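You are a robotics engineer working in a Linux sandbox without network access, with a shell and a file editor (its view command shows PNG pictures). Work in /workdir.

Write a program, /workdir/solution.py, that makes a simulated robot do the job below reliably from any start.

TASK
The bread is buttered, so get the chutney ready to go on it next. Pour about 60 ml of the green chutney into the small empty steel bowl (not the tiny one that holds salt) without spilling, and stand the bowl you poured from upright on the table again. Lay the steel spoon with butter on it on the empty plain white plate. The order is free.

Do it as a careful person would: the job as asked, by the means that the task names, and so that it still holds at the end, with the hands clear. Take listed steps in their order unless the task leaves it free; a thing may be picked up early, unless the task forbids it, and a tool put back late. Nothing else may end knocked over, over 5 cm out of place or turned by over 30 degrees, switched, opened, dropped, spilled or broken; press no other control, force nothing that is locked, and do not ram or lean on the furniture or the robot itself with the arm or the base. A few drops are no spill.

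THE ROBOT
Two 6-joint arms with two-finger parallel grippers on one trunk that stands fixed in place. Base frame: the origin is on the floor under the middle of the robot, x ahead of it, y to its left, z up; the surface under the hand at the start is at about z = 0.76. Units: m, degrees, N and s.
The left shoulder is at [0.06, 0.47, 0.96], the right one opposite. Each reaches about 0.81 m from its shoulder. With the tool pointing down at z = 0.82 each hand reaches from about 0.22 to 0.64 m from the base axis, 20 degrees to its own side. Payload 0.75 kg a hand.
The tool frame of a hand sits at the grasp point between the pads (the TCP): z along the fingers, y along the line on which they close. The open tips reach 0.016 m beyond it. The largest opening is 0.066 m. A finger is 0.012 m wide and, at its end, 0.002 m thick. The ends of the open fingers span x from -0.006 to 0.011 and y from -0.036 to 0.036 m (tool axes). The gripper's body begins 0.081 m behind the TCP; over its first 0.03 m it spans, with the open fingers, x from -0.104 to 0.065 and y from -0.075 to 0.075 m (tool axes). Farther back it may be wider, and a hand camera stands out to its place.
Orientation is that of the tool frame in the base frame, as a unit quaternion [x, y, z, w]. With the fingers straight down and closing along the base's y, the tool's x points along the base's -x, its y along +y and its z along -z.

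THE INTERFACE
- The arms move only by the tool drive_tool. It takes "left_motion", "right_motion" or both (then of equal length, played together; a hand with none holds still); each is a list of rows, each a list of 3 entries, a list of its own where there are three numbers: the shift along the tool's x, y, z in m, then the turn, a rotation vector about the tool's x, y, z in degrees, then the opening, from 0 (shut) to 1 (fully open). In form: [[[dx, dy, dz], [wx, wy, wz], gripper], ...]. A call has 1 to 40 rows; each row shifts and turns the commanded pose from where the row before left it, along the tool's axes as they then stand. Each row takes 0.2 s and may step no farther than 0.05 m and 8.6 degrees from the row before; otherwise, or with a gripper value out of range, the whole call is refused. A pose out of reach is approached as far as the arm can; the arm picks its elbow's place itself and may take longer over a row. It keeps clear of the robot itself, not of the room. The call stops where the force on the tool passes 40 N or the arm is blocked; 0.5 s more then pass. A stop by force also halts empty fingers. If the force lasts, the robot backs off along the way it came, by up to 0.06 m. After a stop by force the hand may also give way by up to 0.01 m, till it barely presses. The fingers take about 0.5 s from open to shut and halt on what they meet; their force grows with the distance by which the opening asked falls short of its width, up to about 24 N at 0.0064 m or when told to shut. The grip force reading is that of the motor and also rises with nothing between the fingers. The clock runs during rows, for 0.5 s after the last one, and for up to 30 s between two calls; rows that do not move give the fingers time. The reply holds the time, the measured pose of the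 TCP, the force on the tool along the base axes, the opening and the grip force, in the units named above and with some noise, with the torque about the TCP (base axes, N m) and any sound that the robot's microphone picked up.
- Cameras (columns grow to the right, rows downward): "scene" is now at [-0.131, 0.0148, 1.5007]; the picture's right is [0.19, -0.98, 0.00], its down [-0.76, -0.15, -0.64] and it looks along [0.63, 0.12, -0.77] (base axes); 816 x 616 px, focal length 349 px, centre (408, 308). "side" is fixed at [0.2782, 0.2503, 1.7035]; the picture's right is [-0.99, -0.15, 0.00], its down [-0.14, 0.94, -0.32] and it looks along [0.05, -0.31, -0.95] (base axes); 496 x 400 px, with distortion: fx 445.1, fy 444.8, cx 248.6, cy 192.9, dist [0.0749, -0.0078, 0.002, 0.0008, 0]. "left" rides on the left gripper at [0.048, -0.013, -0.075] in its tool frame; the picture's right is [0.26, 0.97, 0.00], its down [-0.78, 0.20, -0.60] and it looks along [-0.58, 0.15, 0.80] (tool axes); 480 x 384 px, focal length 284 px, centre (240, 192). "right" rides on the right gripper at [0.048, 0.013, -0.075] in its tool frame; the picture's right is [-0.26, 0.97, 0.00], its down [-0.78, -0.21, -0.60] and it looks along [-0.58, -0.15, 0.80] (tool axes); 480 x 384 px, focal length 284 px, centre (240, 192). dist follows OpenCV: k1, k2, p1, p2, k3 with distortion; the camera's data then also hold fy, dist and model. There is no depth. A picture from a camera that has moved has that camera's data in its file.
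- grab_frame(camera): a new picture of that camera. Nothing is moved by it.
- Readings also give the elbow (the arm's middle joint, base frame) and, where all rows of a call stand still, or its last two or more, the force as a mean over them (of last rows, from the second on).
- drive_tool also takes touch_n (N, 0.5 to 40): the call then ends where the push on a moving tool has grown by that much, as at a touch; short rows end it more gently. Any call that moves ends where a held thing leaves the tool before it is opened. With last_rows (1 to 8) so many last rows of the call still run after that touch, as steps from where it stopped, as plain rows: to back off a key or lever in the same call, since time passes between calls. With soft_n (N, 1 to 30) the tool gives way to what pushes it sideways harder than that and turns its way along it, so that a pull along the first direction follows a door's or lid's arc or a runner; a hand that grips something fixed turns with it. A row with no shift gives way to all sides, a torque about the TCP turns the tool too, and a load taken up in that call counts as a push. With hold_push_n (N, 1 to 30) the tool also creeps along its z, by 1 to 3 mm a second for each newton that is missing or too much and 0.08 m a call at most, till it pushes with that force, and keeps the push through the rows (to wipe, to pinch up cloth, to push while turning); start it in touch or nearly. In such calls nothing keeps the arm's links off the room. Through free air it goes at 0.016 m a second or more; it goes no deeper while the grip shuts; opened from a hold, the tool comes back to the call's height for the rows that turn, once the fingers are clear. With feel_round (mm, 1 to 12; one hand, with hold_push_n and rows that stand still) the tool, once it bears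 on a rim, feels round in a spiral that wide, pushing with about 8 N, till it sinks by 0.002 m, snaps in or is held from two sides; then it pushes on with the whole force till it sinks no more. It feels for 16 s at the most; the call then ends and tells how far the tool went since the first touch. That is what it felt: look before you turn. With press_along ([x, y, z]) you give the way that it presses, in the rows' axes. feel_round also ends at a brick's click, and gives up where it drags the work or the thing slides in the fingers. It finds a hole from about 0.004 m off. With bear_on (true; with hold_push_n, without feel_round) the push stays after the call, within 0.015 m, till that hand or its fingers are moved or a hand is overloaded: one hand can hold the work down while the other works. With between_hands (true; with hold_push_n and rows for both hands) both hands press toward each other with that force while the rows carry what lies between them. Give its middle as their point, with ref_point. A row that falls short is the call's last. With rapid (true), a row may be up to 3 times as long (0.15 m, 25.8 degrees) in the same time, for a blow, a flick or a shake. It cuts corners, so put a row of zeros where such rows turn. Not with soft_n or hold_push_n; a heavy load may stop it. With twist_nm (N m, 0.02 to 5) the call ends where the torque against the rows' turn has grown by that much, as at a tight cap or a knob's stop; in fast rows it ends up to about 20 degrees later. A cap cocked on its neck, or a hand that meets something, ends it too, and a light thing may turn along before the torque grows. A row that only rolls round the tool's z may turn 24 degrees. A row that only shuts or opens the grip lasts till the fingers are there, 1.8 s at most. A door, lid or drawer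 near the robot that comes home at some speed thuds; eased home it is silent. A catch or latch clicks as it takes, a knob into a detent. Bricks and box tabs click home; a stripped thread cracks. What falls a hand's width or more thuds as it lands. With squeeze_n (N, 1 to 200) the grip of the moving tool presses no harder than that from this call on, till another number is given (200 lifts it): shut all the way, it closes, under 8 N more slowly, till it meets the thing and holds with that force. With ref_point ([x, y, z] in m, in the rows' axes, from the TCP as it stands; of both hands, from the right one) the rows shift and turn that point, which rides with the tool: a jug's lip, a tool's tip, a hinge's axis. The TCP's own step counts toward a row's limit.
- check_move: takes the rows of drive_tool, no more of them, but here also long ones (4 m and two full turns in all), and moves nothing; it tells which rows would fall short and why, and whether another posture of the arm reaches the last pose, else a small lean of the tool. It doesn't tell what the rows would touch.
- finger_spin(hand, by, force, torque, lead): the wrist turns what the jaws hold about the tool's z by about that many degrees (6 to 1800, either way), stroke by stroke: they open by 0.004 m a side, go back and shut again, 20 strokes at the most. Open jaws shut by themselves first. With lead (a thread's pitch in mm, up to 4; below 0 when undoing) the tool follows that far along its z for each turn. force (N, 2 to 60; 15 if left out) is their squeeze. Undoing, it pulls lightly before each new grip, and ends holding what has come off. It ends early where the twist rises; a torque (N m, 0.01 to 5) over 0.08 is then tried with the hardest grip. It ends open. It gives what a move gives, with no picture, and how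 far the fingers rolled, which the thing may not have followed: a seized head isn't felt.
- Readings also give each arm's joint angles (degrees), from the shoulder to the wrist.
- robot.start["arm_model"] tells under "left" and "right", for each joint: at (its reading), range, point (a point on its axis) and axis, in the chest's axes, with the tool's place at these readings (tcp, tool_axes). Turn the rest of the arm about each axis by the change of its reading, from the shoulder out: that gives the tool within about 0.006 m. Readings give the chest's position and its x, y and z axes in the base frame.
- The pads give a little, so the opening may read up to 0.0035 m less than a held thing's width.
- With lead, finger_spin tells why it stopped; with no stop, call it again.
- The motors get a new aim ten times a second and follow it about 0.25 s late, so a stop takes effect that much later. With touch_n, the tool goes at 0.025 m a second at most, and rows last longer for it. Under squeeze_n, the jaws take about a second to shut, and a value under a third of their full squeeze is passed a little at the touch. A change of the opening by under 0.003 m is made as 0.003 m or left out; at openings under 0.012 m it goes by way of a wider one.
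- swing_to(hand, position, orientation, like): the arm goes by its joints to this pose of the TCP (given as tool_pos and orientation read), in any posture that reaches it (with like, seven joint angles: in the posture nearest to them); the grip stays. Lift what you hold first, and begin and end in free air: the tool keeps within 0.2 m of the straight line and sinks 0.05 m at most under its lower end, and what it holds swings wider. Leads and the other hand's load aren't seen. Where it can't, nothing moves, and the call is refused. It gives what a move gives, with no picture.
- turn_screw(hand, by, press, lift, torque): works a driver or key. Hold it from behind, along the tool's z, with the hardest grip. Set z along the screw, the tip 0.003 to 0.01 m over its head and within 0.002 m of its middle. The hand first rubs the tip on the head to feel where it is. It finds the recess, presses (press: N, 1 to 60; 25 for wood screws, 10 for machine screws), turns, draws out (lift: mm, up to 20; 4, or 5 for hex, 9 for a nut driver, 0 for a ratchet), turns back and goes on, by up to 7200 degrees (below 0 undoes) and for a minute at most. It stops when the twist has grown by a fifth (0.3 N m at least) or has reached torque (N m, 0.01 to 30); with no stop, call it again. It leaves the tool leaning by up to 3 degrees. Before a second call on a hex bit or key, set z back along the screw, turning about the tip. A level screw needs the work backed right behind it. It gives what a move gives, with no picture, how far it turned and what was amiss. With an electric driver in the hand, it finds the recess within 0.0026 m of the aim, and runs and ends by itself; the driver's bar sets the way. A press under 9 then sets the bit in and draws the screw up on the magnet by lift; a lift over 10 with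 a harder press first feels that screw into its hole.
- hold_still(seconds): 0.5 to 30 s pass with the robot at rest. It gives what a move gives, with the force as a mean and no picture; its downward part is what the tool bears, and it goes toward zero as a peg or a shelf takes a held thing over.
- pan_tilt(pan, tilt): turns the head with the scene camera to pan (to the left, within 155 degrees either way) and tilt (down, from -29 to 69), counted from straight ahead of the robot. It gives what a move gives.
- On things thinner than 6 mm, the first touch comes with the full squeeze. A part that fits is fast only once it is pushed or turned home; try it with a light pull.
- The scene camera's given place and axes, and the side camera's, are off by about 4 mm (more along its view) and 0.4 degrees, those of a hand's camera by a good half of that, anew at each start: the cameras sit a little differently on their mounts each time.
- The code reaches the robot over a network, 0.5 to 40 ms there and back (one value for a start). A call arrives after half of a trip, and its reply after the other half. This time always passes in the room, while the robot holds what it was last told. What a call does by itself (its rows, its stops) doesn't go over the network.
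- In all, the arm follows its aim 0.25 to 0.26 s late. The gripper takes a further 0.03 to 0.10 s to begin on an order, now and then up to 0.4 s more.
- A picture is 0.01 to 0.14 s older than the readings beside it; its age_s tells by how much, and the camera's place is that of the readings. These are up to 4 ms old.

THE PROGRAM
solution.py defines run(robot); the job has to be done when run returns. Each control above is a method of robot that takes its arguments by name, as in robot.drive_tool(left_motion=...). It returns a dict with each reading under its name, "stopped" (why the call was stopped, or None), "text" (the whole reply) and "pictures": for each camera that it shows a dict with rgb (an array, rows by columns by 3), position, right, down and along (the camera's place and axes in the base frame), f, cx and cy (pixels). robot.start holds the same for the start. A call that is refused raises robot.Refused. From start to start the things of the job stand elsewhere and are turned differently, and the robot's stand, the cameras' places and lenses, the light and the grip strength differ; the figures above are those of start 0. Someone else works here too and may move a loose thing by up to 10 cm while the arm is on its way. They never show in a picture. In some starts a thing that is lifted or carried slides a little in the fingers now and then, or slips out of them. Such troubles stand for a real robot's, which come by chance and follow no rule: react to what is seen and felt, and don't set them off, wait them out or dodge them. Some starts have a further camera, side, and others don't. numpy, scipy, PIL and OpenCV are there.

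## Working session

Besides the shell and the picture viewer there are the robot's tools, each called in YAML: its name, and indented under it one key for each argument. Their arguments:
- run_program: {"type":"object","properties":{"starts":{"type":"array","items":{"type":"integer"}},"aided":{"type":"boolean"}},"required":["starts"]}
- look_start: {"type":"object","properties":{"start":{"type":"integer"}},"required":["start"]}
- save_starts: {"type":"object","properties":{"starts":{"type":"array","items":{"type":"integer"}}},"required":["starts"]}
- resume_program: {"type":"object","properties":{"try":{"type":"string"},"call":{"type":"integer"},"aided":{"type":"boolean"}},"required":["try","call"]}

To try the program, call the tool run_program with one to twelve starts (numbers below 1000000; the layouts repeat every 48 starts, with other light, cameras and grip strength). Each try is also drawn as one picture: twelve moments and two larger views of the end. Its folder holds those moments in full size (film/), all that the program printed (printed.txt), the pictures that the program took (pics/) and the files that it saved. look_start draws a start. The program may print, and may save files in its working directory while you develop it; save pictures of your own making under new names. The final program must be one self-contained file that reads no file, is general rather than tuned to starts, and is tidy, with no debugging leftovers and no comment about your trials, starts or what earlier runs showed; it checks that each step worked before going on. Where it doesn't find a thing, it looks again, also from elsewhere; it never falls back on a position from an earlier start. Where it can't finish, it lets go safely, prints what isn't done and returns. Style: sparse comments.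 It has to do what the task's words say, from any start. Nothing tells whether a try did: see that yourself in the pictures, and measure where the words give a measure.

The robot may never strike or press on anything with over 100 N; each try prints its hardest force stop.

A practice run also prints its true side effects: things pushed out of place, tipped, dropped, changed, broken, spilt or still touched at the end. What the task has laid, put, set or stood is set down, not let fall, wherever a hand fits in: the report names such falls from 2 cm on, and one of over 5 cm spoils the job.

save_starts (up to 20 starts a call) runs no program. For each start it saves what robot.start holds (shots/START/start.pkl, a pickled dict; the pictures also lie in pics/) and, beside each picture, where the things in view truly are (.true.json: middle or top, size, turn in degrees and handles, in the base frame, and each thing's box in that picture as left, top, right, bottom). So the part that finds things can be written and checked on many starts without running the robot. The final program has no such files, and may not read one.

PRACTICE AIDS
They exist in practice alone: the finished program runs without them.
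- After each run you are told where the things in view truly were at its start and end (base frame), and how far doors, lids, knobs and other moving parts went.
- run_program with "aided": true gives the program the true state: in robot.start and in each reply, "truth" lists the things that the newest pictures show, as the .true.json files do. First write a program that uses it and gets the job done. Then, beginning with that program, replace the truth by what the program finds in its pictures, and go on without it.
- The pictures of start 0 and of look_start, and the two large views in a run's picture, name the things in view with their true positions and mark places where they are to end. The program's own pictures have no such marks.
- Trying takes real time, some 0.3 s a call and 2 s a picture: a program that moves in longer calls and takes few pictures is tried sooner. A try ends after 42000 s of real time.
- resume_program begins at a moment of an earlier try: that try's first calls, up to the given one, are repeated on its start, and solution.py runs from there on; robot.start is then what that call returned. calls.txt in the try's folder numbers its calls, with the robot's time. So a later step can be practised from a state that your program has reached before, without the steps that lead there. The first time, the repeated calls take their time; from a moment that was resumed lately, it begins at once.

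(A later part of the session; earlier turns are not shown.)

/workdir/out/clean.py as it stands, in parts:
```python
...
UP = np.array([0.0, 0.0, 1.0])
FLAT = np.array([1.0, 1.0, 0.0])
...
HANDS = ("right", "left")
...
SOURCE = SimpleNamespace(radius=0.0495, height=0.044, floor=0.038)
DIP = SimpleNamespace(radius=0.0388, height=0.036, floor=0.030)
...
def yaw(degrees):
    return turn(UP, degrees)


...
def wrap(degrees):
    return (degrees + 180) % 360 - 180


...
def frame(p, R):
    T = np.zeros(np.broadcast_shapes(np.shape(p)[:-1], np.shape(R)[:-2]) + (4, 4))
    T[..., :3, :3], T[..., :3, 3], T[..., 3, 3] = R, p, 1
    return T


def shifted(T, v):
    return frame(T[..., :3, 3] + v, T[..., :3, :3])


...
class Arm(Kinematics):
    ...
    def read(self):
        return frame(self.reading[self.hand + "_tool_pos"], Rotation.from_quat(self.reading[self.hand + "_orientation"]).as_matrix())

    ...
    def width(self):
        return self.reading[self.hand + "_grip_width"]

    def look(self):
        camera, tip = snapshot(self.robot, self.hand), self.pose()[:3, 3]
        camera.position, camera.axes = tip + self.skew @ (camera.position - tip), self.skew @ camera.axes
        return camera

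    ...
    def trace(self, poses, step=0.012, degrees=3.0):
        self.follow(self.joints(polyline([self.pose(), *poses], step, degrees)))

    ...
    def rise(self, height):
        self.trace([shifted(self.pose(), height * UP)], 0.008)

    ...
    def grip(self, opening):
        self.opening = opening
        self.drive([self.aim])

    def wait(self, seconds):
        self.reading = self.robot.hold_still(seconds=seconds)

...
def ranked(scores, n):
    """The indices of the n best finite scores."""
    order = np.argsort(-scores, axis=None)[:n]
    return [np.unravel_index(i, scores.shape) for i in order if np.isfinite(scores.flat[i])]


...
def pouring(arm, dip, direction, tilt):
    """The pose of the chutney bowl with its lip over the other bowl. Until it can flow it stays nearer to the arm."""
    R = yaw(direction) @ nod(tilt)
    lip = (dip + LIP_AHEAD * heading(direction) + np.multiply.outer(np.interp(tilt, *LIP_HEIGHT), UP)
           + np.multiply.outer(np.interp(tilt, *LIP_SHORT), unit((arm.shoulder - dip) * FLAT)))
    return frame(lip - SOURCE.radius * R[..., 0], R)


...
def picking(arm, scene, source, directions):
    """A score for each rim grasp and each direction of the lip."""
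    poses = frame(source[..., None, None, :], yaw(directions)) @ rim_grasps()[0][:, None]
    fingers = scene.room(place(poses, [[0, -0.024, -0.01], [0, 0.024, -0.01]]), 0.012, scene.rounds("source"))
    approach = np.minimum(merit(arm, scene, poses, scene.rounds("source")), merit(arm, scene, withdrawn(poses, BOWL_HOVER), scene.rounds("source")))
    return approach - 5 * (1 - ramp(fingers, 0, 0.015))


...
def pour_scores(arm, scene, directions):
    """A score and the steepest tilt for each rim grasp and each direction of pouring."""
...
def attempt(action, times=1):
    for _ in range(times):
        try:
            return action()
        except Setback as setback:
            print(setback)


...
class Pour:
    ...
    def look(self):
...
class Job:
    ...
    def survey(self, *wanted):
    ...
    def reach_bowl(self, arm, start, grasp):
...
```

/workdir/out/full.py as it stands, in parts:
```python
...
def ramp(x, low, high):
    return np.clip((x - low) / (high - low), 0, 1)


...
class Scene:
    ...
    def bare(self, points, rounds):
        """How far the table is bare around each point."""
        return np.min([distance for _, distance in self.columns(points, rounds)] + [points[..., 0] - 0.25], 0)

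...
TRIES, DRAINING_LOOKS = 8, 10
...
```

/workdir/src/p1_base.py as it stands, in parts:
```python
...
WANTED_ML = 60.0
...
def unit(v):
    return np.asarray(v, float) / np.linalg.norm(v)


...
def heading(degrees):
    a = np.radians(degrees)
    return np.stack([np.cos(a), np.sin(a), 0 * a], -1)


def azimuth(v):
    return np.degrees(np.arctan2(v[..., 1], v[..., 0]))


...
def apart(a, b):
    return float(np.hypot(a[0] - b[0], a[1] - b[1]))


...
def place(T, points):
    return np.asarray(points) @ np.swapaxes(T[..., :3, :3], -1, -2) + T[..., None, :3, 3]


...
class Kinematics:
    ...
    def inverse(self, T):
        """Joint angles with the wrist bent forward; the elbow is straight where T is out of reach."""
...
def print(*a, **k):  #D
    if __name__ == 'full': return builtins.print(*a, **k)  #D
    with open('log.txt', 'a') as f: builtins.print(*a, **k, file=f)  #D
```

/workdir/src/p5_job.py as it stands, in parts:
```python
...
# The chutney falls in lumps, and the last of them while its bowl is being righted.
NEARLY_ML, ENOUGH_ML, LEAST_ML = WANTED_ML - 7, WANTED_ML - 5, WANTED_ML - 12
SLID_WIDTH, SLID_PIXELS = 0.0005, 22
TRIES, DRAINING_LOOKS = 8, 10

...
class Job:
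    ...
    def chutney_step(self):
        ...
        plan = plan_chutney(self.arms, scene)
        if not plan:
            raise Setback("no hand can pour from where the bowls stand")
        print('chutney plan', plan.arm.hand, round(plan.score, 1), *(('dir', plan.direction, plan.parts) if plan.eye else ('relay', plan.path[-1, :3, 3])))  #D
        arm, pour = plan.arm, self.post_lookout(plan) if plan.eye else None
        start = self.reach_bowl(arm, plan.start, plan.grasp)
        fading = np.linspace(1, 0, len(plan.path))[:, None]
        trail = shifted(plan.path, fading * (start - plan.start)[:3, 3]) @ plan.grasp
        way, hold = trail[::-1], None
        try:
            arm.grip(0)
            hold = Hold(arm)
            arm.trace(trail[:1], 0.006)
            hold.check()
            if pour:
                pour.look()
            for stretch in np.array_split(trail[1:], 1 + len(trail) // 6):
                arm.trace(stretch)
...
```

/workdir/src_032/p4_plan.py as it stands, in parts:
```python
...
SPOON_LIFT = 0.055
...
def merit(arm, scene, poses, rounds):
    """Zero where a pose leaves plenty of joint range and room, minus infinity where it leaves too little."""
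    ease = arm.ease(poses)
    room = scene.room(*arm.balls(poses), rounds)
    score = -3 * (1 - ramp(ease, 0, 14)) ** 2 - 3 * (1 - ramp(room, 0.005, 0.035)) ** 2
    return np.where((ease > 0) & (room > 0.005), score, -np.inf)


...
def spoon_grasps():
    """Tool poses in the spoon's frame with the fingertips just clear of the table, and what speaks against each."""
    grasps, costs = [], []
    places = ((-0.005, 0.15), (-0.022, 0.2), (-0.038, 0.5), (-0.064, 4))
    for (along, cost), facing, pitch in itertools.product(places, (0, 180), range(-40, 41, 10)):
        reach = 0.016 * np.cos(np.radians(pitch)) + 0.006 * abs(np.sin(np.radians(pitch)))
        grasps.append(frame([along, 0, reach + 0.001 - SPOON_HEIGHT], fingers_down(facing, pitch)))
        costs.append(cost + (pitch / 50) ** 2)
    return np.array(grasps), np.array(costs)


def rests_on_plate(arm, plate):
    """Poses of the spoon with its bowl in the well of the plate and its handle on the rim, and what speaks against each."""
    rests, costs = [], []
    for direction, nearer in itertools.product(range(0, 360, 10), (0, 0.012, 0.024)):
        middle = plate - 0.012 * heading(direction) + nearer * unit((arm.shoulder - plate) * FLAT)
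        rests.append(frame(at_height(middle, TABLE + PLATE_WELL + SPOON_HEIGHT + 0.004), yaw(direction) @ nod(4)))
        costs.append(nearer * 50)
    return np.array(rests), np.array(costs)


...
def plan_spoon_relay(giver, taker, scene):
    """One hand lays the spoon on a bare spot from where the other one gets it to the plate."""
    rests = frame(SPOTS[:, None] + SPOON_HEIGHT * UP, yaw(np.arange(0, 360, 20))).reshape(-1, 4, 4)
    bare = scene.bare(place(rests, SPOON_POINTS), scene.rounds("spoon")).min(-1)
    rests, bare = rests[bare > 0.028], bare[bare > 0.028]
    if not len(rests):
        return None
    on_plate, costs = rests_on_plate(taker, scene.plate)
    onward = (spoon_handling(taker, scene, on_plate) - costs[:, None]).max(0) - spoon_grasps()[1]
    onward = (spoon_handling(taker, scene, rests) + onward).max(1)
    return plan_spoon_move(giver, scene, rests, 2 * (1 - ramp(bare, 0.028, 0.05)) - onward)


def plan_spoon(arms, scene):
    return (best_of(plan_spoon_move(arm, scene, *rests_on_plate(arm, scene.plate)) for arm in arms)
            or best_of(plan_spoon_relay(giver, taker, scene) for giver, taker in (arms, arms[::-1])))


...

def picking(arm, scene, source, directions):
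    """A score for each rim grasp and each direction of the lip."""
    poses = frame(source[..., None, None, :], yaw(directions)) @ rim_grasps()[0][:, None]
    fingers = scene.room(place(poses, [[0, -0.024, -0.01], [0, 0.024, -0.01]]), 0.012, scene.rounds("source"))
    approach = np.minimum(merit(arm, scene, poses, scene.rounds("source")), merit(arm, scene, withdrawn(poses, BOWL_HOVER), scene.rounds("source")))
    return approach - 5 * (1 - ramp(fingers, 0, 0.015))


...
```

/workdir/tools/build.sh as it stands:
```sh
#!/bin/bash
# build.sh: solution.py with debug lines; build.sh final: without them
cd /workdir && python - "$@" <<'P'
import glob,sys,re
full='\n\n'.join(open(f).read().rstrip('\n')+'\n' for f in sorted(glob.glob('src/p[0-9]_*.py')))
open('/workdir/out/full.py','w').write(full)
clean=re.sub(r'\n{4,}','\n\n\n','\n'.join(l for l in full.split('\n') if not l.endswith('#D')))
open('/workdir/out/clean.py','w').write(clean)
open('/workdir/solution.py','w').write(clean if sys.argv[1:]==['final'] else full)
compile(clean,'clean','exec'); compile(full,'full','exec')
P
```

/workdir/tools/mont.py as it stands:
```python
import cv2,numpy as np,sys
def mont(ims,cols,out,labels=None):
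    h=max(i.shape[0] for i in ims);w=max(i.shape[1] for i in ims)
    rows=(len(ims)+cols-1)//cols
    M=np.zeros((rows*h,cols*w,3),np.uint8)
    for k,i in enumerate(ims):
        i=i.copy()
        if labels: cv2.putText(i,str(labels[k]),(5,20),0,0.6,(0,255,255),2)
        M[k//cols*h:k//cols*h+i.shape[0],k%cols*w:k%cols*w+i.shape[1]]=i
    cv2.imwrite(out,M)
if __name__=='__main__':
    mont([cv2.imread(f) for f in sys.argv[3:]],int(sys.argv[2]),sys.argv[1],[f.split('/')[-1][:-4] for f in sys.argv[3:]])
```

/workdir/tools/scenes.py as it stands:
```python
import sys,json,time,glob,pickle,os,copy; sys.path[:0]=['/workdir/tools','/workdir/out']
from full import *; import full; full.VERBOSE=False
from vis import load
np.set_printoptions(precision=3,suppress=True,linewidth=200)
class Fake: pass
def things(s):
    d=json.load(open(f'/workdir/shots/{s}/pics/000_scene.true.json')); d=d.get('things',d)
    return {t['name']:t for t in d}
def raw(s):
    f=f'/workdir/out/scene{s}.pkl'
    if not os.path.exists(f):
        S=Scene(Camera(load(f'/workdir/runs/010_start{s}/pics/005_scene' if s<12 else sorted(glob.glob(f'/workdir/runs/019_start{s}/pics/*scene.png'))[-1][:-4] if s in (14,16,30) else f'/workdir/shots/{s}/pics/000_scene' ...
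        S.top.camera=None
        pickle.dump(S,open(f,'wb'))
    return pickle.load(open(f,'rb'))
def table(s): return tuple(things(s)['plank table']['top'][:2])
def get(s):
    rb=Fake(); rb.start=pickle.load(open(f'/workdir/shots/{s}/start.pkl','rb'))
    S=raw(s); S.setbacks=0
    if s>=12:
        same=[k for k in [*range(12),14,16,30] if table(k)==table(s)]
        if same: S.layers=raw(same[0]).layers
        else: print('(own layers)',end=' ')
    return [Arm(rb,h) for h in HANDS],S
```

View /workdir/out/a.png

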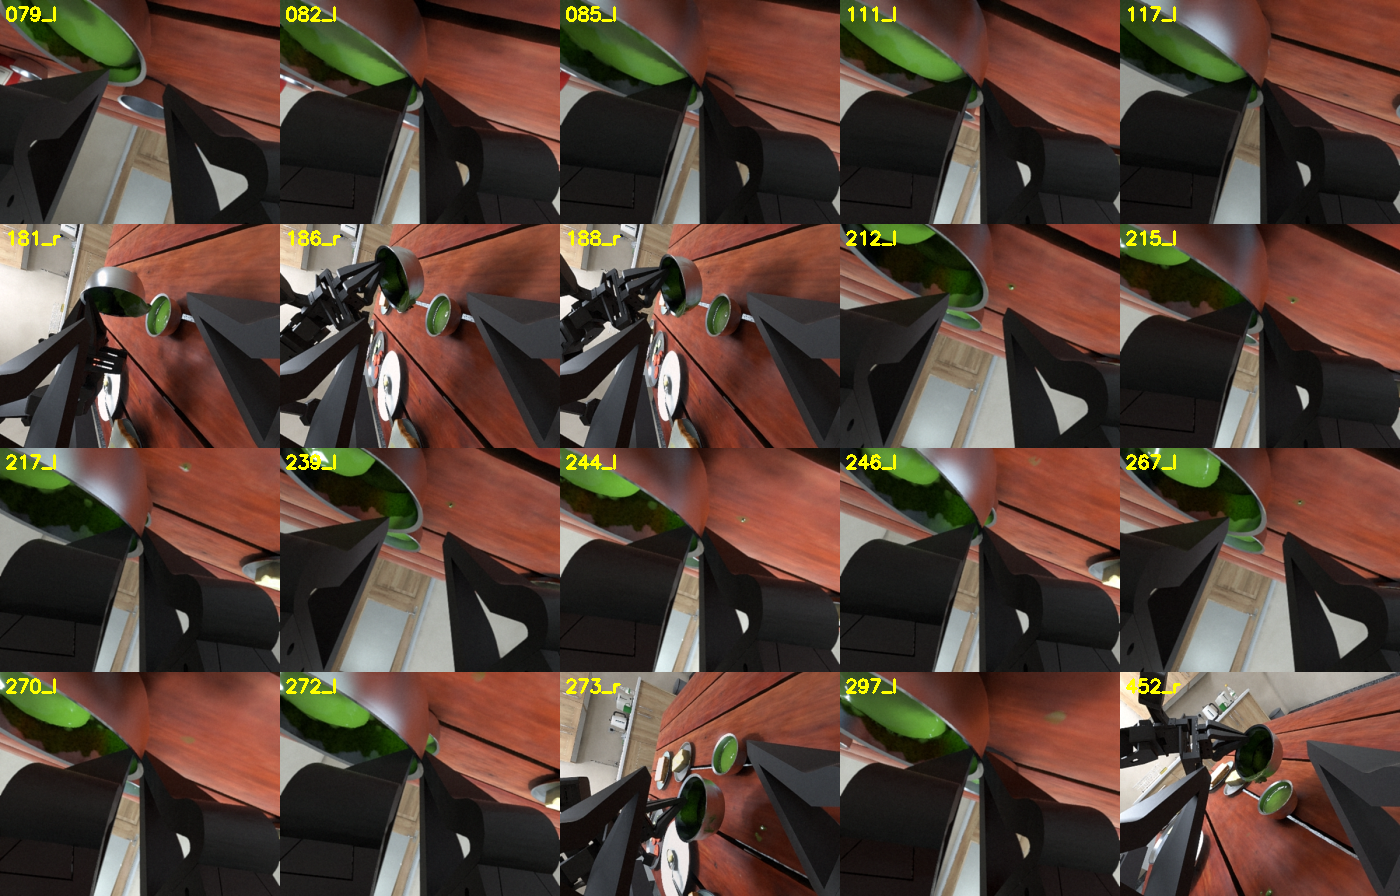

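```bash
cd /workdir
cat src/e_dump.py; cat tools/t_spoon.py; tail -3 runs/034_start119/calls.txt; tail -1 runs/034_start96/calls.txt;  tail -1 runs/034_start105/calls.txt; tail -1 runs/034_start97/calls.txt
```

```text
_run = Pour.run
def dump(self):
    self.dip = self.dip + 0.085 * unit((self.arm.shoulder - self.dip) * FLAT) + 0.01 * UP
    self.arm.trace([self.wanted(AIMED) @ self.grasp])
    self.tilt_to(min(104, self.plan.steepest), 2)
    for _ in range(2): self.arm.wait(25)
    self.tilt_to(AIMED, 2)
    self.arm.wait(3)
    raise SystemError
_tilt = Pour.tilt_to
def tilt_to(self, tilt, degrees):
    if tilt == 0:
        self.arm.wait(10); self.gauge(); pickle.dump(LOG, open('log.pkl', 'wb'))
        dump(self)
    _tilt(self, tilt, degrees)
if MODE == 'A':
    Pour.tilt_to = tilt_to
else:
    Pour.run = lambda self: (self.aim(), dump(self))
def set_down(arm, way, widths, old=set_down):
    import sys
    if sys.exc_info()[0] is not SystemError: old(arm, way, widths)
def run(robot):
    job = Job(robot)
    try:
        for _ in range(3): job.chutney_step()
    except SystemError:
        pass
from scenes import *
for s in range(36):
    arms,S=get(s)
    if S.plate is None: continue
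    t=time.time(); p=plan_spoon(arms,S)
    if p is None: print(s,S.spoon[:2,3],S.plate,None); continue
    print(s,S.spoon[:2,3],S.plate[:2],p.arm.hand,round(p.score,2),p.grasp[0,3],np.round(p.arm.inverse(S.spoon@p.grasp)),np.round(p.arm.inverse(p.rest@p.grasp)),round(np.degrees(np.arcsin(p.grasp[0,2]))),round(apart(p.rest[:3,3],S.plate),3),round(time.time()-t,1))
154 256.6 s drive_tool
155 257.6 s pan_tilt
156 257.6 s grab_frame
162 254.6 s grab_frame
116 186.8 s grab_frame
427 656.0 s grab_frame
```

```bash
cd /workdir && cp -r src src_034 && cat > src/e_empty.py <<'E'
# experiment: from the end of a try, empty the dip bowl on the table so that the report tells its content
def run(robot):
    global GRIP_DEPTH, STEEP, rim_grasps
    job = Job(robot)
    scene = job.survey("source", "dip")
    other = (scene.source.copy(), SOURCE.radius)
    rounds = scene.rounds
    scene.rounds = lambda *out: rounds(*out, "source", "dip") + [other]
    scene.source = scene.dip.copy()
    SOURCE.radius, SOURCE.height, SOURCE.floor = DIP.radius, DIP.height, DIP.floor
    GRIP_DEPTH, STEEP = 0.011, np.array([100, 112, 124, 136])
    old = rim_grasps
    def rim_grasps():
        g, c = old()
        return shifted(g, -0.0103 * g[:, :3, 3] * FLAT / np.linalg.norm(g[:, :2, 3], axis=1, keepdims=True)), c
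    directions = np.arange(0, 360, 15)
    best = None
    for arm in job.arms:
        picks = picking(arm, scene, scene.source, directions)[:, None] - abs(wrap(directions - directions[:, None])) / 90
        scores, steepest = pour_scores(arm, scene, directions)
        scores = scores + picks.max(-1) + steepest / 6
        for g, d in ranked(scores, 1):
            if best is None or scores[g, d] > best[0]:
                best = (scores[g, d], arm, rim_grasps()[0][g], directions[picks[g, d].argmax()], directions[d], steepest[g, d])
    _, arm, grasp, first, direction, steep = best
    print(arm.hand, first, direction, steep)
    job.check_places = lambda *a: None
    start = job.reach_bowl(arm, frame(scene.source, yaw(first)), grasp)
    arm.grip(0)
    arm.rise(0.06)
    for top in (steep, steep - 15, steep, steep - 15, steep):
        tilts = np.linspace(0, top, 40) if top == steep and not hasattr(arm, 'up') else np.array([top])
        arm.up = True
        attempt(lambda: arm.trace(pouring(arm, scene.source + 0.01 * UP, direction, tilts) @ grasp))
        arm.wait(25)
    print('width', arm.width())
    arm.look()
    attempt(lambda: arm.trace(pouring(arm, scene.source + 0.01 * UP, direction, np.linspace(steep, 0, 30)) @ grasp))
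    arm.wait(30)
    arm.look()
E
(cat out/clean.py; echo; cat src/e_empty.py) > solution.py
```

```text
(no output)
```

resume_program:
  try: "034_start119"
  call: 155

```text
start 119: the program crashed; ended at 258 s after 0 calls; force stops 0; side effects: none; picture: runs/035_start119/film.png
truly, at the start (base frame, m): steel bowl of green chutney middle [0.484, -0.147, 0.782], turned -104.0 degrees; small steel dip bowl middle [0.555, 0.096, 0.778], turned -72.0 degrees; plank table top [0.47, -0.05, 0.76], turned -90.0 degrees; steel butter spoon middle [0.303, -0.181, 0.766], turned 77.0 degrees; side plate middle [0.36, 0.215, 0.77], turned -90.0 degrees; butter-smeared bread slice middle [0.312, 0.017, 0.786]; bread slice middle [0.298, 0.012, 0.773]; speckled side plate middle [0.296, 0.009, 0.769], turned -90.0 degrees; tomato slice middle [0.358, 0.393, 0.774], turned -15.0 degrees; tomato slice middle [0.364, 0.402, 0.767], turned -7.0 degrees; tomato slice middle [0.295, 0.41, 0.767], turned 33.0 degrees; tomato ketchup bottle flip lid middle [0.675, -0.3, 0.96], turned to -0.0 degrees (shut 0.0, open 150.0); tiny steel salt bowl middle [0.652, -0.205, 0.774], turned -90.0 degrees; steel plate of salad slices middle [0.34, 0.455, 0.769], turned -90.0 degrees; tomato slice middle [0.325, 0.463, 0.768], turned 171.0 degrees; tomato ketchup bottle middle [0.675, -0.3, 0.858], turned -98.0 degrees
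truly, at the end (base frame, m): steel bowl of green chutney middle [0.49, -0.03, 0.782], turned -109.0 degrees; small steel dip bowl middle [0.555, 0.096, 0.778], turned -72.0 degrees; plank table top [0.47, -0.05, 0.76], turned -90.0 degrees; steel butter spoon middle [0.349, 0.176, 0.777], turned 68.0 degrees; side plate middle [0.36, 0.215, 0.77], turned -90.0 degrees; tomato slice middle [0.325, 0.463, 0.768], turned 171.0 degrees; cucumber slice middle [0.358, 0.504, 0.771], turned 170.0 degrees; cucumber slice middle [0.316, 0.516, 0.767], turned 151.0 degrees; tomato slice middle [0.295, 0.41, 0.767], turned 33.0 degrees; steel plate of salad slices middle [0.34, 0.455, 0.769], turned -90.0 degrees; tomato slice middle [0.358, 0.393, 0.774], turned -15.0 degrees; cucumber slice middle [0.364, 0.513, 0.766], turned -95.0 degrees; tomato slice middle [0.364, 0.402, 0.767], turned -7.0 degrees; cucumber slice middle [0.399, 0.478, 0.766], turned 156.0 degrees; lunch box lid middle [0.53, -0.473, 0.827], turned to -0.0 degrees (shut 0.0, open 105.0); boiled potato slice middle [0.366, 0.648, 0.768], turned 171.0 degrees
truly, parts that move: tomato ketchup bottle flip lid turns from 0 (shut) to 150 (open) degrees: -0 at the start, -0 to -0 on the way, -0 at the end; lunch box lid turns from 0 (shut) to 105 (open) degrees: -0 at the start, -0 to -0 on the way, -0 at the end; sandwich press lid turns from 0 (shut) to 100 (open) degrees: -0 at the start, -0 to -0 on the way, -0 at the end; dial turns from 0 (shut) to 355 (open) degrees: 0 at the start, 0 to 0 on the way, 0 at the end
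Traceback (most recent call last):
  File "solution.py", line 1241, in run
    job = Job(robot)
  File "solution.py", line 1099, in __init__
    self.robot, self.arms, self.scene = robot, [Arm(robot, hand) for hand in HANDS], None
                                                ~~~^^^^^^^^^^^^^
  File "solution.py", line 522, in __init__
    super().__init__(hand, robot.start)
    ~~~~~~~~~~~~~~~~^^^^^^^^^^^^^^^^^^^
  File "solution.py", line 149, in __init__
    picture, R = start["pictures"][hand], Rotation.from_quat(start[hand + "_orientation"]).as_matrix()
                 ~~~~~~~~~~~~~~~~~^^^^^^
KeyError: 'right'
```

```bash
cd /workdir && python - <<'P'
s=open('src/e_empty.py').read()
s=s.replace("    job = Job(robot)\n","    for h in HANDS: robot.start['pictures'][h] = robot.grab_frame(camera=h)['pictures'][h]\n    job = Job(robot)\n")
open('src/e_empty.py','w').write(s)
P
(cat out/clean.py; echo; cat src/e_empty.py) > solution.py; for s in 96 97 105; do tail -2 runs/034_start$s/calls.txt | head -1; done
```

```text
161 254.6 s pan_tilt
426 656.0 s pan_tilt
115 186.8 s pan_tilt
```

resume_program:
  try: "034_start119"
  call: 155

```text
start 119: the program ran to its end; ended at 470 s after 28 calls; force stops 0; side effects: spilled 62 ml or g; dip bowl was pushed out of place; dip bowl is still touched; something was spilt; picture: runs/036_start119/film.png
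truly, at the start (base frame, m): steel bowl of green chutney middle [0.484, -0.147, 0.782], turned -104.0 degrees; small steel dip bowl middle [0.555, 0.096, 0.778], turned -72.0 degrees; plank table top [0.47, -0.05, 0.76], turned -90.0 degrees; steel butter spoon middle [0.303, -0.181, 0.766], turned 77.0 degrees; side plate middle [0.36, 0.215, 0.77], turned -90.0 degrees; butter-smeared bread slice middle [0.312, 0.017, 0.786]; bread slice middle [0.298, 0.012, 0.773]; speckled side plate middle [0.296, 0.009, 0.769], turned -90.0 degrees; tomato slice middle [0.358, 0.393, 0.774], turned -15.0 degrees; tomato slice middle [0.364, 0.402, 0.767], turned -7.0 degrees; tomato slice middle [0.295, 0.41, 0.767], turned 33.0 degrees; tomato ketchup bottle flip lid middle [0.675, -0.3, 0.96], turned to -0.0 degrees (shut 0.0, open 150.0); tiny steel salt bowl middle [0.652, -0.205, 0.774], turned -90.0 degrees; steel plate of salad slices middle [0.34, 0.455, 0.769], turned -90.0 degrees; tomato slice middle [0.325, 0.463, 0.768], turned 171.0 degrees; tomato ketchup bottle middle [0.675, -0.3, 0.858], turned -98.0 degrees
truly, at the end (base frame, m): steel bowl of green chutney middle [0.49, -0.03, 0.782], turned -109.0 degrees; small steel dip bowl middle [0.522, 0.153, 0.857], turned -87.0 degrees; plank table top [0.47, -0.05, 0.76], turned -90.0 degrees; steel butter spoon middle [0.349, 0.176, 0.777], turned 68.0 degrees; side plate middle [0.36, 0.215, 0.77], turned -90.0 degrees; block of soft butter middle [0.635, 0.311, 0.777]; steel butter dish middle [0.635, 0.31, 0.767], turned -90.0 degrees; butter-smeared bread slice middle [0.312, 0.017, 0.786]; bread slice middle [0.298, 0.012, 0.773]; tomato slice middle [0.358, 0.393, 0.774], turned -15.0 degrees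; tomato slice middle [0.364, 0.402, 0.767], turned -7.0 degrees; speckled side plate middle [0.297, 0.009, 0.769], turned -90.0 degrees; lunch box lid middle [0.53, -0.473, 0.827], turned to -0.0 degrees (shut 0.0, open 105.0); cucumber slice middle [0.399, 0.478, 0.766], turned 156.0 degrees; bread slice middle [0.612, 0.518, 0.786]; tomato slice middle [0.295, 0.41, 0.767], turned 33.0 degrees
truly, parts that move: tomato ketchup bottle flip lid turns from 0 (shut) to 150 (open) degrees: -0 at the start, -0 to -0 on the way, -0 at the end; lunch box lid turns from 0 (shut) to 105 (open) degrees: -0 at the start, -0 to -0 on the way, -0 at the end; sandwich press lid turns from 0 (shut) to 100 (open) degrees: -0 at the start, -0 to -0 on the way, -0 at the end
left 225 210 124
width 0.0046
```

```bash
cd /workdir && python - <<'P'
import sys,glob,cv2; sys.path.insert(0,'/workdir/tools')
from mont import mont
fs=sorted(glob.glob('/workdir/runs/036_start119/pics/*left.png'))[-3:]
mont([cv2.resize(cv2.imread(f),(300,240),interpolation=cv2.INTER_AREA) for f in fs],3,'/workdir/out/a.png',[f.split('/')[-1][:5] for f in fs])
P
```

```text
(no output)
```

View /workdir/out/a.png

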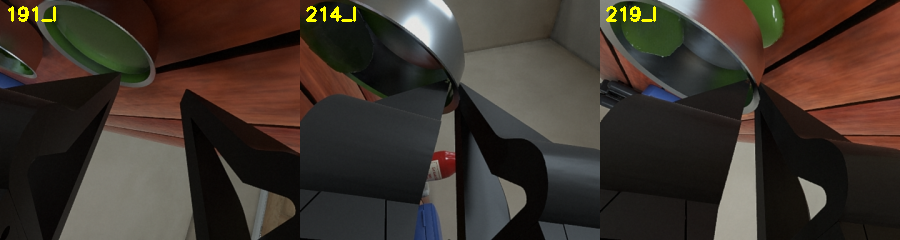

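resume_program:
  try: "034_start96"
  call: 161

```text
start 96: the program crashed; ended at 271 s after 11 calls; force stops 0; side effects: none; picture: runs/037_start96/film.png
truly, at the start (base frame, m): steel bowl of green chutney middle [0.489, -0.192, 0.782], turned -155.0 degrees; small steel dip bowl middle [0.553, 0.001, 0.778], turned -32.0 degrees; plank table top [0.47, -0.1, 0.76], turned -90.0 degrees; steel butter spoon middle [0.303, -0.231, 0.766], turned 77.0 degrees; side plate middle [0.36, 0.165, 0.77], turned -90.0 degrees; butter-smeared bread slice middle [0.312, -0.033, 0.786]; bread slice middle [0.298, -0.038, 0.773]; speckled side plate middle [0.296, -0.041, 0.769], turned -90.0 degrees; tomato slice middle [0.358, 0.343, 0.774], turned -15.0 degrees; tomato slice middle [0.364, 0.352, 0.767], turned -7.0 degrees; tomato slice middle [0.295, 0.36, 0.767], turned 33.0 degrees; steel plate of salad slices middle [0.34, 0.405, 0.769], turned -90.0 degrees; tomato slice middle [0.325, 0.413, 0.768], turned 171.0 degrees; cucumber slice middle [0.399, 0.428, 0.766], turned 156.0 degrees; block of soft butter middle [0.635, 0.261, 0.777]; tomato ketchup bottle flip lid middle [0.675, -0.35, 0.96], turned to -0.0 degrees (shut 0.0, open 150.0)
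truly, at the end (base frame, m): steel bowl of green chutney middle [0.49, -0.188, 0.782], turned -156.0 degrees; small steel dip bowl middle [0.527, -0.025, 0.778], turned -42.0 degrees; plank table top [0.47, -0.1, 0.76], turned -90.0 degrees; steel butter spoon middle [0.346, 0.16, 0.778], turned 68.0 degrees; side plate middle [0.36, 0.165, 0.77], turned -90.0 degrees; butter-smeared bread slice middle [0.312, -0.033, 0.786]; bread slice middle [0.298, -0.038, 0.773]; speckled side plate middle [0.296, -0.041, 0.769], turned -90.0 degrees; tiny steel salt bowl middle [0.652, -0.255, 0.774], turned -90.0 degrees; block of soft butter middle [0.635, 0.261, 0.777]; steel butter dish middle [0.635, 0.26, 0.767], turned -90.0 degrees; lunch box lid middle [0.53, -0.523, 0.827], turned to -0.0 degrees (shut 0.0, open 105.0); tomato ketchup bottle middle [0.675, -0.35, 0.858], turned -98.0 degrees; tomato ketchup bottle flip lid middle [0.675, -0.35, 0.96], turned to -0.0 degrees (shut 0.0, open 150.0); lunch box middle [0.53, -0.52, 0.782], turned -2.0 degrees; sandwich press lid middle [0.407, -0.795, 0.853], turned to -0.0 degrees (shut 0.0, open 100.0)
truly, parts that move: tomato ketchup bottle flip lid turns from 0 (shut) to 150 (open) degrees: -0 at the start, -0 to -0 on the way, -0 at the end; lunch box lid turns from 0 (shut) to 105 (open) degrees: -0 at the start, -0 to -0 on the way, -0 at the end; sandwich press lid turns from 0 (shut) to 100 (open) degrees: -0 at the start, -0 to -0 on the way, -0 at the end; dial turns from 0 (shut) to 355 (open) degrees: 0 at the start, 0 to 0 on the way, 0 at the end
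left 45 60 124
Traceback (most recent call last):
  File "solution.py", line 1268, in run
    arm.rise(0.06)
    ~~~~~~~~^^^^^^
  File "solution.py", line 619, in rise
    self.trace([shifted(self.pose(), height * UP)], 0.008)
    ~~~~~~~~~~^^^^^^^^^^^^^^^^^^^^^^^^^^^^^^^^^^^^^^^^^^^^
  File "solution.py", line 610, in trace
    self.follow(self.joints(polyline([self.pose(), *poses], step, degrees)))
    ~~~~~~~~~~~^^^^^^^^^^^^^^^^^^^^^^^^^^^^^^^^^^^^^^^^^^^^^^^^^^^^^^^^^^^^^
  File "solution.py", line 581, in follow
    self.drive(polyline([self.aim, *aims], 0.048, 8.4))
    ~~~~~~~~~~^^^^^^^^^^^^^^^^^^^^^^^^^^^^^^^^^^^^^^^^^
  File "solution.py", line 562, in drive
    self.check_arrival()
    ~~~~~~~~~~~~~~~~~~^^
  File "solution.py", line 568, in check_arrival
    raise Setback(f"the {self.hand} arm was stopped: {self.reading['stopped'] or 'it fell short'}")
<run_path>.Setback: the left arm was stopped: stopped in row 8 (left hand): the held thing left the tool; the commanded pose is now the measured one
```

resume_program:
  try: "034_start105"
  call: 115

```text
start 105: the program ran to its end; ended at 389 s after 27 calls; force stops 0; side effects: spilled 47 ml or g; dip bowl was pushed out of place; dip bowl is still touched; something was spilt; picture: runs/038_start105/film.png
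truly, at the start (base frame, m): steel bowl of green chutney middle [0.492, -0.27, 0.782], turned -50.0 degrees; small steel dip bowl middle [0.496, -0.039, 0.778], turned 169.0 degrees; plank table top [0.47, -0.1, 0.76], turned -90.0 degrees; steel butter spoon middle [0.303, -0.231, 0.766], turned 77.0 degrees; side plate middle [0.37, 0.161, 0.77], turned 0.0 degrees; butter-smeared bread slice middle [0.312, -0.033, 0.786]; bread slice middle [0.298, -0.038, 0.773]; speckled side plate middle [0.296, -0.041, 0.769], turned -90.0 degrees; tomato slice middle [0.358, 0.343, 0.774], turned -15.0 degrees; tomato slice middle [0.364, 0.352, 0.767], turned -7.0 degrees; tomato slice middle [0.295, 0.36, 0.767], turned 33.0 degrees; tomato ketchup bottle flip lid middle [0.675, -0.35, 0.96], turned to -0.0 degrees (shut 0.0, open 150.0); steel plate of salad slices middle [0.34, 0.405, 0.769], turned -90.0 degrees; tomato slice middle [0.325, 0.413, 0.768], turned 171.0 degrees; block of soft butter middle [0.635, 0.261, 0.777]; steel butter dish middle [0.635, 0.26, 0.767], turned -90.0 degrees
truly, at the end (base frame, m): steel bowl of green chutney middle [0.496, -0.266, 0.782], turned -56.0 degrees; small steel dip bowl middle [0.427, -0.061, 0.861], turned 107.0 degrees; plank table top [0.47, -0.1, 0.76], turned -90.0 degrees; steel butter spoon middle [0.355, 0.118, 0.777], turned 69.0 degrees; side plate middle [0.37, 0.161, 0.77], turned 0.0 degrees; butter-smeared bread slice middle [0.312, -0.033, 0.786]; bread slice middle [0.298, -0.038, 0.773]; speckled side plate middle [0.296, -0.041, 0.769], turned -90.0 degrees; cucumber slice middle [0.316, 0.466, 0.767], turned 151.0 degrees; cucumber slice middle [0.358, 0.454, 0.771], turned 170.0 degrees; tomato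 slice middle [0.325, 0.413, 0.768], turned 171.0 degrees; cucumber slice middle [0.364, 0.463, 0.766], turned -95.0 degrees; steel plate of salad slices middle [0.34, 0.405, 0.769], turned -90.0 degrees; tomato slice middle [0.295, 0.36, 0.767], turned 33.0 degrees; cucumber slice middle [0.399, 0.428, 0.766], turned 156.0 degrees; tomato slice middle [0.358, 0.343, 0.774], turned -15.0 degrees
truly, parts that move: tomato ketchup bottle flip lid turns from 0 (shut) to 150 (open) degrees: -0 at the start, -0 to -0 on the way, -0 at the end; lunch box lid turns from 0 (shut) to 105 (open) degrees: -0 at the start, -0 to -0 on the way, -0 at the end; dial turns from 0 (shut) to 355 (open) degrees: 0 at the start, 0 to 0 on the way, 0 at the end
right 30 315 136
the right arm was stopped: it fell short
the right arm was stopped: it fell short
the right arm was stopped: it fell short
the right arm was stopped: it fell short
width 0.0051
```

```bash
cd /workdir && python - <<'P'
import sys,glob,cv2; sys.path.insert(0,'/workdir/tools')
from mont import mont
fs=sorted(glob.glob('/workdir/runs/038_start105/pics/*right.png'))[-3:]+sorted(glob.glob('/workdir/runs/034_start105/pics/*left.png'))[-1:]
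mont([cv2.resize(cv2.imread(f),(320,256),interpolation=cv2.INTER_AREA) for f in fs],4,'/workdir/out/a.png',[f.split('/')[-1][:5] for f in fs])
P
```

```text
(no output)
```

View /workdir/out/a.png

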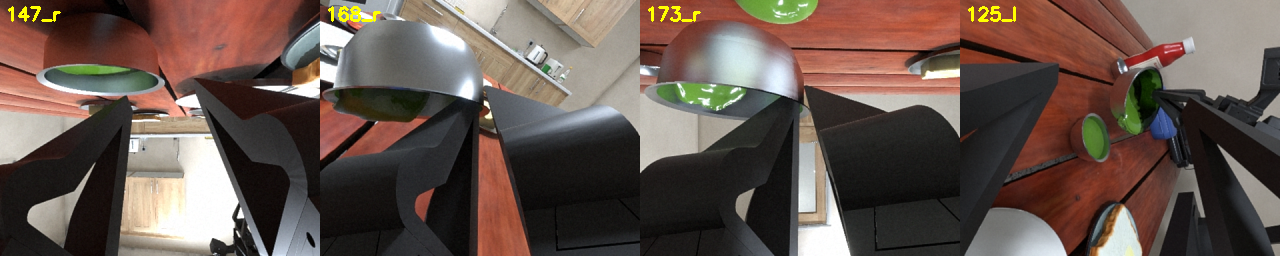

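```bash
cd /workdir && python - <<'P'
def edit(f,pairs):
    s=open(f).read()
    for a,b in pairs:
        assert s.count(a)>=1,a
        s=s.replace(a,b)
    open(f,'w').write(s)
edit('src/p4_plan.py',[
('def rests_on_plate(arm, plate):','def rests_on_plate(arm, scene):'),
('middle = plate - 0.012 * heading(direction) + nearer * unit((arm.shoulder - plate) * FLAT)','middle = scene.plate - 0.012 * heading(direction) + nearer * unit((arm.shoulder - scene.plate) * FLAT)'),
('        costs.append(nearer * 50)\n','        beyond_handle = scene.bare(middle - 0.1 * heading(direction), scene.rounds("spoon", "plate"))\n        costs.append(nearer * 50 + 2 * (1 - ramp(beyond_handle, 0, 0.02)))\n'),
('rests_on_plate(taker, scene.plate)','rests_on_plate(taker, scene)'),
('rests_on_plate(arm, scene.plate)','rests_on_plate(arm, scene)'),
('def picking(arm,','''def step_aside(arm, scene, start, grasp):
    """A small shift of the chutney bowl's place, where that leaves more bare table round it."""
    shifts = np.vstack([0 * UP] + [far * heading(np.arange(0, 360, 30)) for far in (0.015, 0.03)])
    poses, rounds = shifted(start, shifts), scene.rounds("source")
    scores = ramp(scene.bare(poses[:, :3, 3], rounds) - SOURCE.radius, -0.01, 0.03) - 8 * np.linalg.norm(shifts, axis=1)
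    return shifts[np.where(np.isfinite(merit(arm, scene, poses @ grasp, rounds)), scores, -np.inf).argmax()]


def picking(arm,'''),
])
edit('src/p5_job.py',[
('WANTED_ML - 7, WANTED_ML - 5,','WANTED_ML - 7, WANTED_ML - 3,'),
('TRIES, DRAINING_LOOKS = 8, 10','TRIES, DRAINING_LOOKS = 12, 10'),
('        way, hold = trail[::-1], None\n','        way, hold = shifted(trail, fading * step_aside(arm, scene, plan.start, plan.grasp))[::-1], None\n        print("aside shift", way[-1][:3, 3] - trail[0][:3, 3])  #D\n'),
])
P
bash tools/build.sh; cat > tools/t_spoon.py <<'P'
from scenes import *
for s in range(36):
    arms,S=get(s)
    if S.plate is None: continue
    p=plan_spoon(arms,S)
    if p is None: print(s,None); continue
    r=p.path[-1]; end=place(r,[[-0.092,0,0]])[0]
    q=p.arm.inverse(shifted(r,-SPOON_LIFT*UP)@p.grasp)
    print(s,p.arm.hand[0],round(p.score,1),p.grasp[0,3],'elb',round(q[2]),'dir',round(azimuth(r[:3,0])),'off',round(1e3*apart(r[:3,3],S.plate)),'bare',round(1e3*S.bare(end,S.rounds('spoon','plate'))),end=' | ')
P
cd tools && timeout 560 python t_spoon.py 2>&1 | grep -v -E "^round|^spoon score" | tail -40 | cut -c1-2500
```

```text
0 r -4.0 -0.038 elb 55 dir 50 off 24 bare 30 | 1 r -7.0 -0.038 elb 48 dir 60 off 12 bare 28 | 2 r -6.8 -0.038 elb 49 dir 60 off 12 bare 28 | 3 r -8.3 -0.038 elb 48 dir 50 off 36 bare 18 | 4 l -4.8 -0.005 elb 117 dir 60 off 12 bare 28 | 5 r -7.4 -0.038 elb 51 dir 50 off 36 bare 20 | 6 r -3.8 -0.038 elb 56 dir 50 off 24 bare 32 | 7 r -3.0 -0.038 elb 56 dir 60 off 12 bare 29 | 8 r -6.2 -0.038 elb 49 dir 60 off 12 bare 26 | 9 r -3.6 -0.038 elb 55 dir 60 off 12 bare 24 | 10 r -3.8 -0.038 elb 55 dir 50 off 24 bare 30 | 11 r -5.6 -0.038 elb 53 dir 70 off 12 bare 23 | 12 r -8.4 -0.064 elb 54 dir 60 off 24 bare 26 | 13 r -3.8 -0.038 elb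 55 dir 50 off 24 bare 27 | 14 r -6.3 -0.038 elb 51 dir 50 off 36 bare 26 | 15 r -6.8 -0.038 elb 49 dir 60 off 24 bare 26 | 16 r -4.0 -0.038 elb 55 dir 60 off 12 bare 30 | 17 r -8.6 -0.038 elb 51 dir 60 off 36 bare 20 | 18 l -4.1 -0.005 elb 116 dir 60 off 12 bare 35 | 19 r -3.2 -0.038 elb 61 dir 70 off 12 bare 20 | 20 r -7.0 -0.038 elb 50 dir 60 off 24 bare 24 | 21 r -7.1 -0.038 elb 48 dir 60 off 24 bare 28 | 22 r -2.2 -0.005 elb 104 dir -60 off 427 bare 44 | 24 r -6.7 -0.038 elb 49 dir 60 off 12 bare 28 | 25 l -4.3 -0.005 elb 120 dir 70 off 12 bare 29 | 26 r -7.7 -0.038 elb 50 dir 50 off 36 bare 26 | 27 r -7.2 -0.038 elb 48 dir 60 off 24 bare 28 | 28 r -8.6 -0.064 elb 53 dir 60 off 24 bare 24 | 29 r -2.2 -0.005 elb 104 dir -60 off 426 bare 44 | 30 r -2.1 -0.005 elb 104 dir -60 off 421 bare 44 | 31 l -4.8 -0.005 elb 125 dir 90 off 12 bare 32 | 32 r -5.9 -0.038 elb 54 dir 60 off 24 bare 24 | 33 r -8.0 -0.038 elb 44 dir 50 off 36 bare 25 | 34 r -6.0 -0.038 elb 52 dir 70 off 12 bare 28 | 35 r -6.6 -0.038 elb 50 dir 50 off 24 bare 26 | 
```

```bash
cd /workdir && sed -i 's/(-0.064, 4))/(-0.064, 6))/' src/p4_plan.py && bash tools/build.sh && grep -h "spoon plan" runs/032_start29/log.txt runs/027_start22/log.txt runs/027_start30/log.txt | cut -c1-150; cd tools && sed -i 's/for s in range(36):/for s in (12,28,17,33,22,29,30):/' t_spoon.py && timeout 500 python t_spoon.py 2>&1 | grep -v -E "^round|^spoon score" | cut -c1-900
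```

```text
spoon plan left -8.4 grasp [-0.005   0.      0.0081] [-0.6428  0.     -0.766 ] rest [0.4079 0.2507 0.837 ] 70
spoon plan left -6.6 grasp [-0.005   0.      0.0081] [-0.6428  0.     -0.766 ] [ 0.766  -0.     -0.6428] rest [0.4    0.2724 0.782 ] -120
spoon plan right -2.1 grasp [-0.005  0.     0.008] [ 0.  0. -1.] [-1.  0. -0.] rest [ 0.34  -0.16   0.769] -60
spoon plan left -1.7 grasp [-0.038   0.      0.0089] [ 0.5    0.    -0.866] [-0.866  0.    -0.5  ] rest [0.4139 0.2658 0.782 ] -80
12 r -8.6 -0.038 elb 46 dir 60 off 36 bare 14 | 28 r -8.9 -0.038 elb 45 dir 60 off 36 bare 12 | 17 r -8.6 -0.038 elb 51 dir 60 off 36 bare 20 | 33 r -8.0 -0.038 elb 44 dir 50 off 36 bare 25 | 22 r -2.2 -0.005 elb 104 dir -60 off 427 bare 44 | 29 r -2.2 -0.005 elb 104 dir -60 off 426 bare 44 | 30 r -2.1 -0.005 elb 104 dir -60 off 421 bare 44 | 
```

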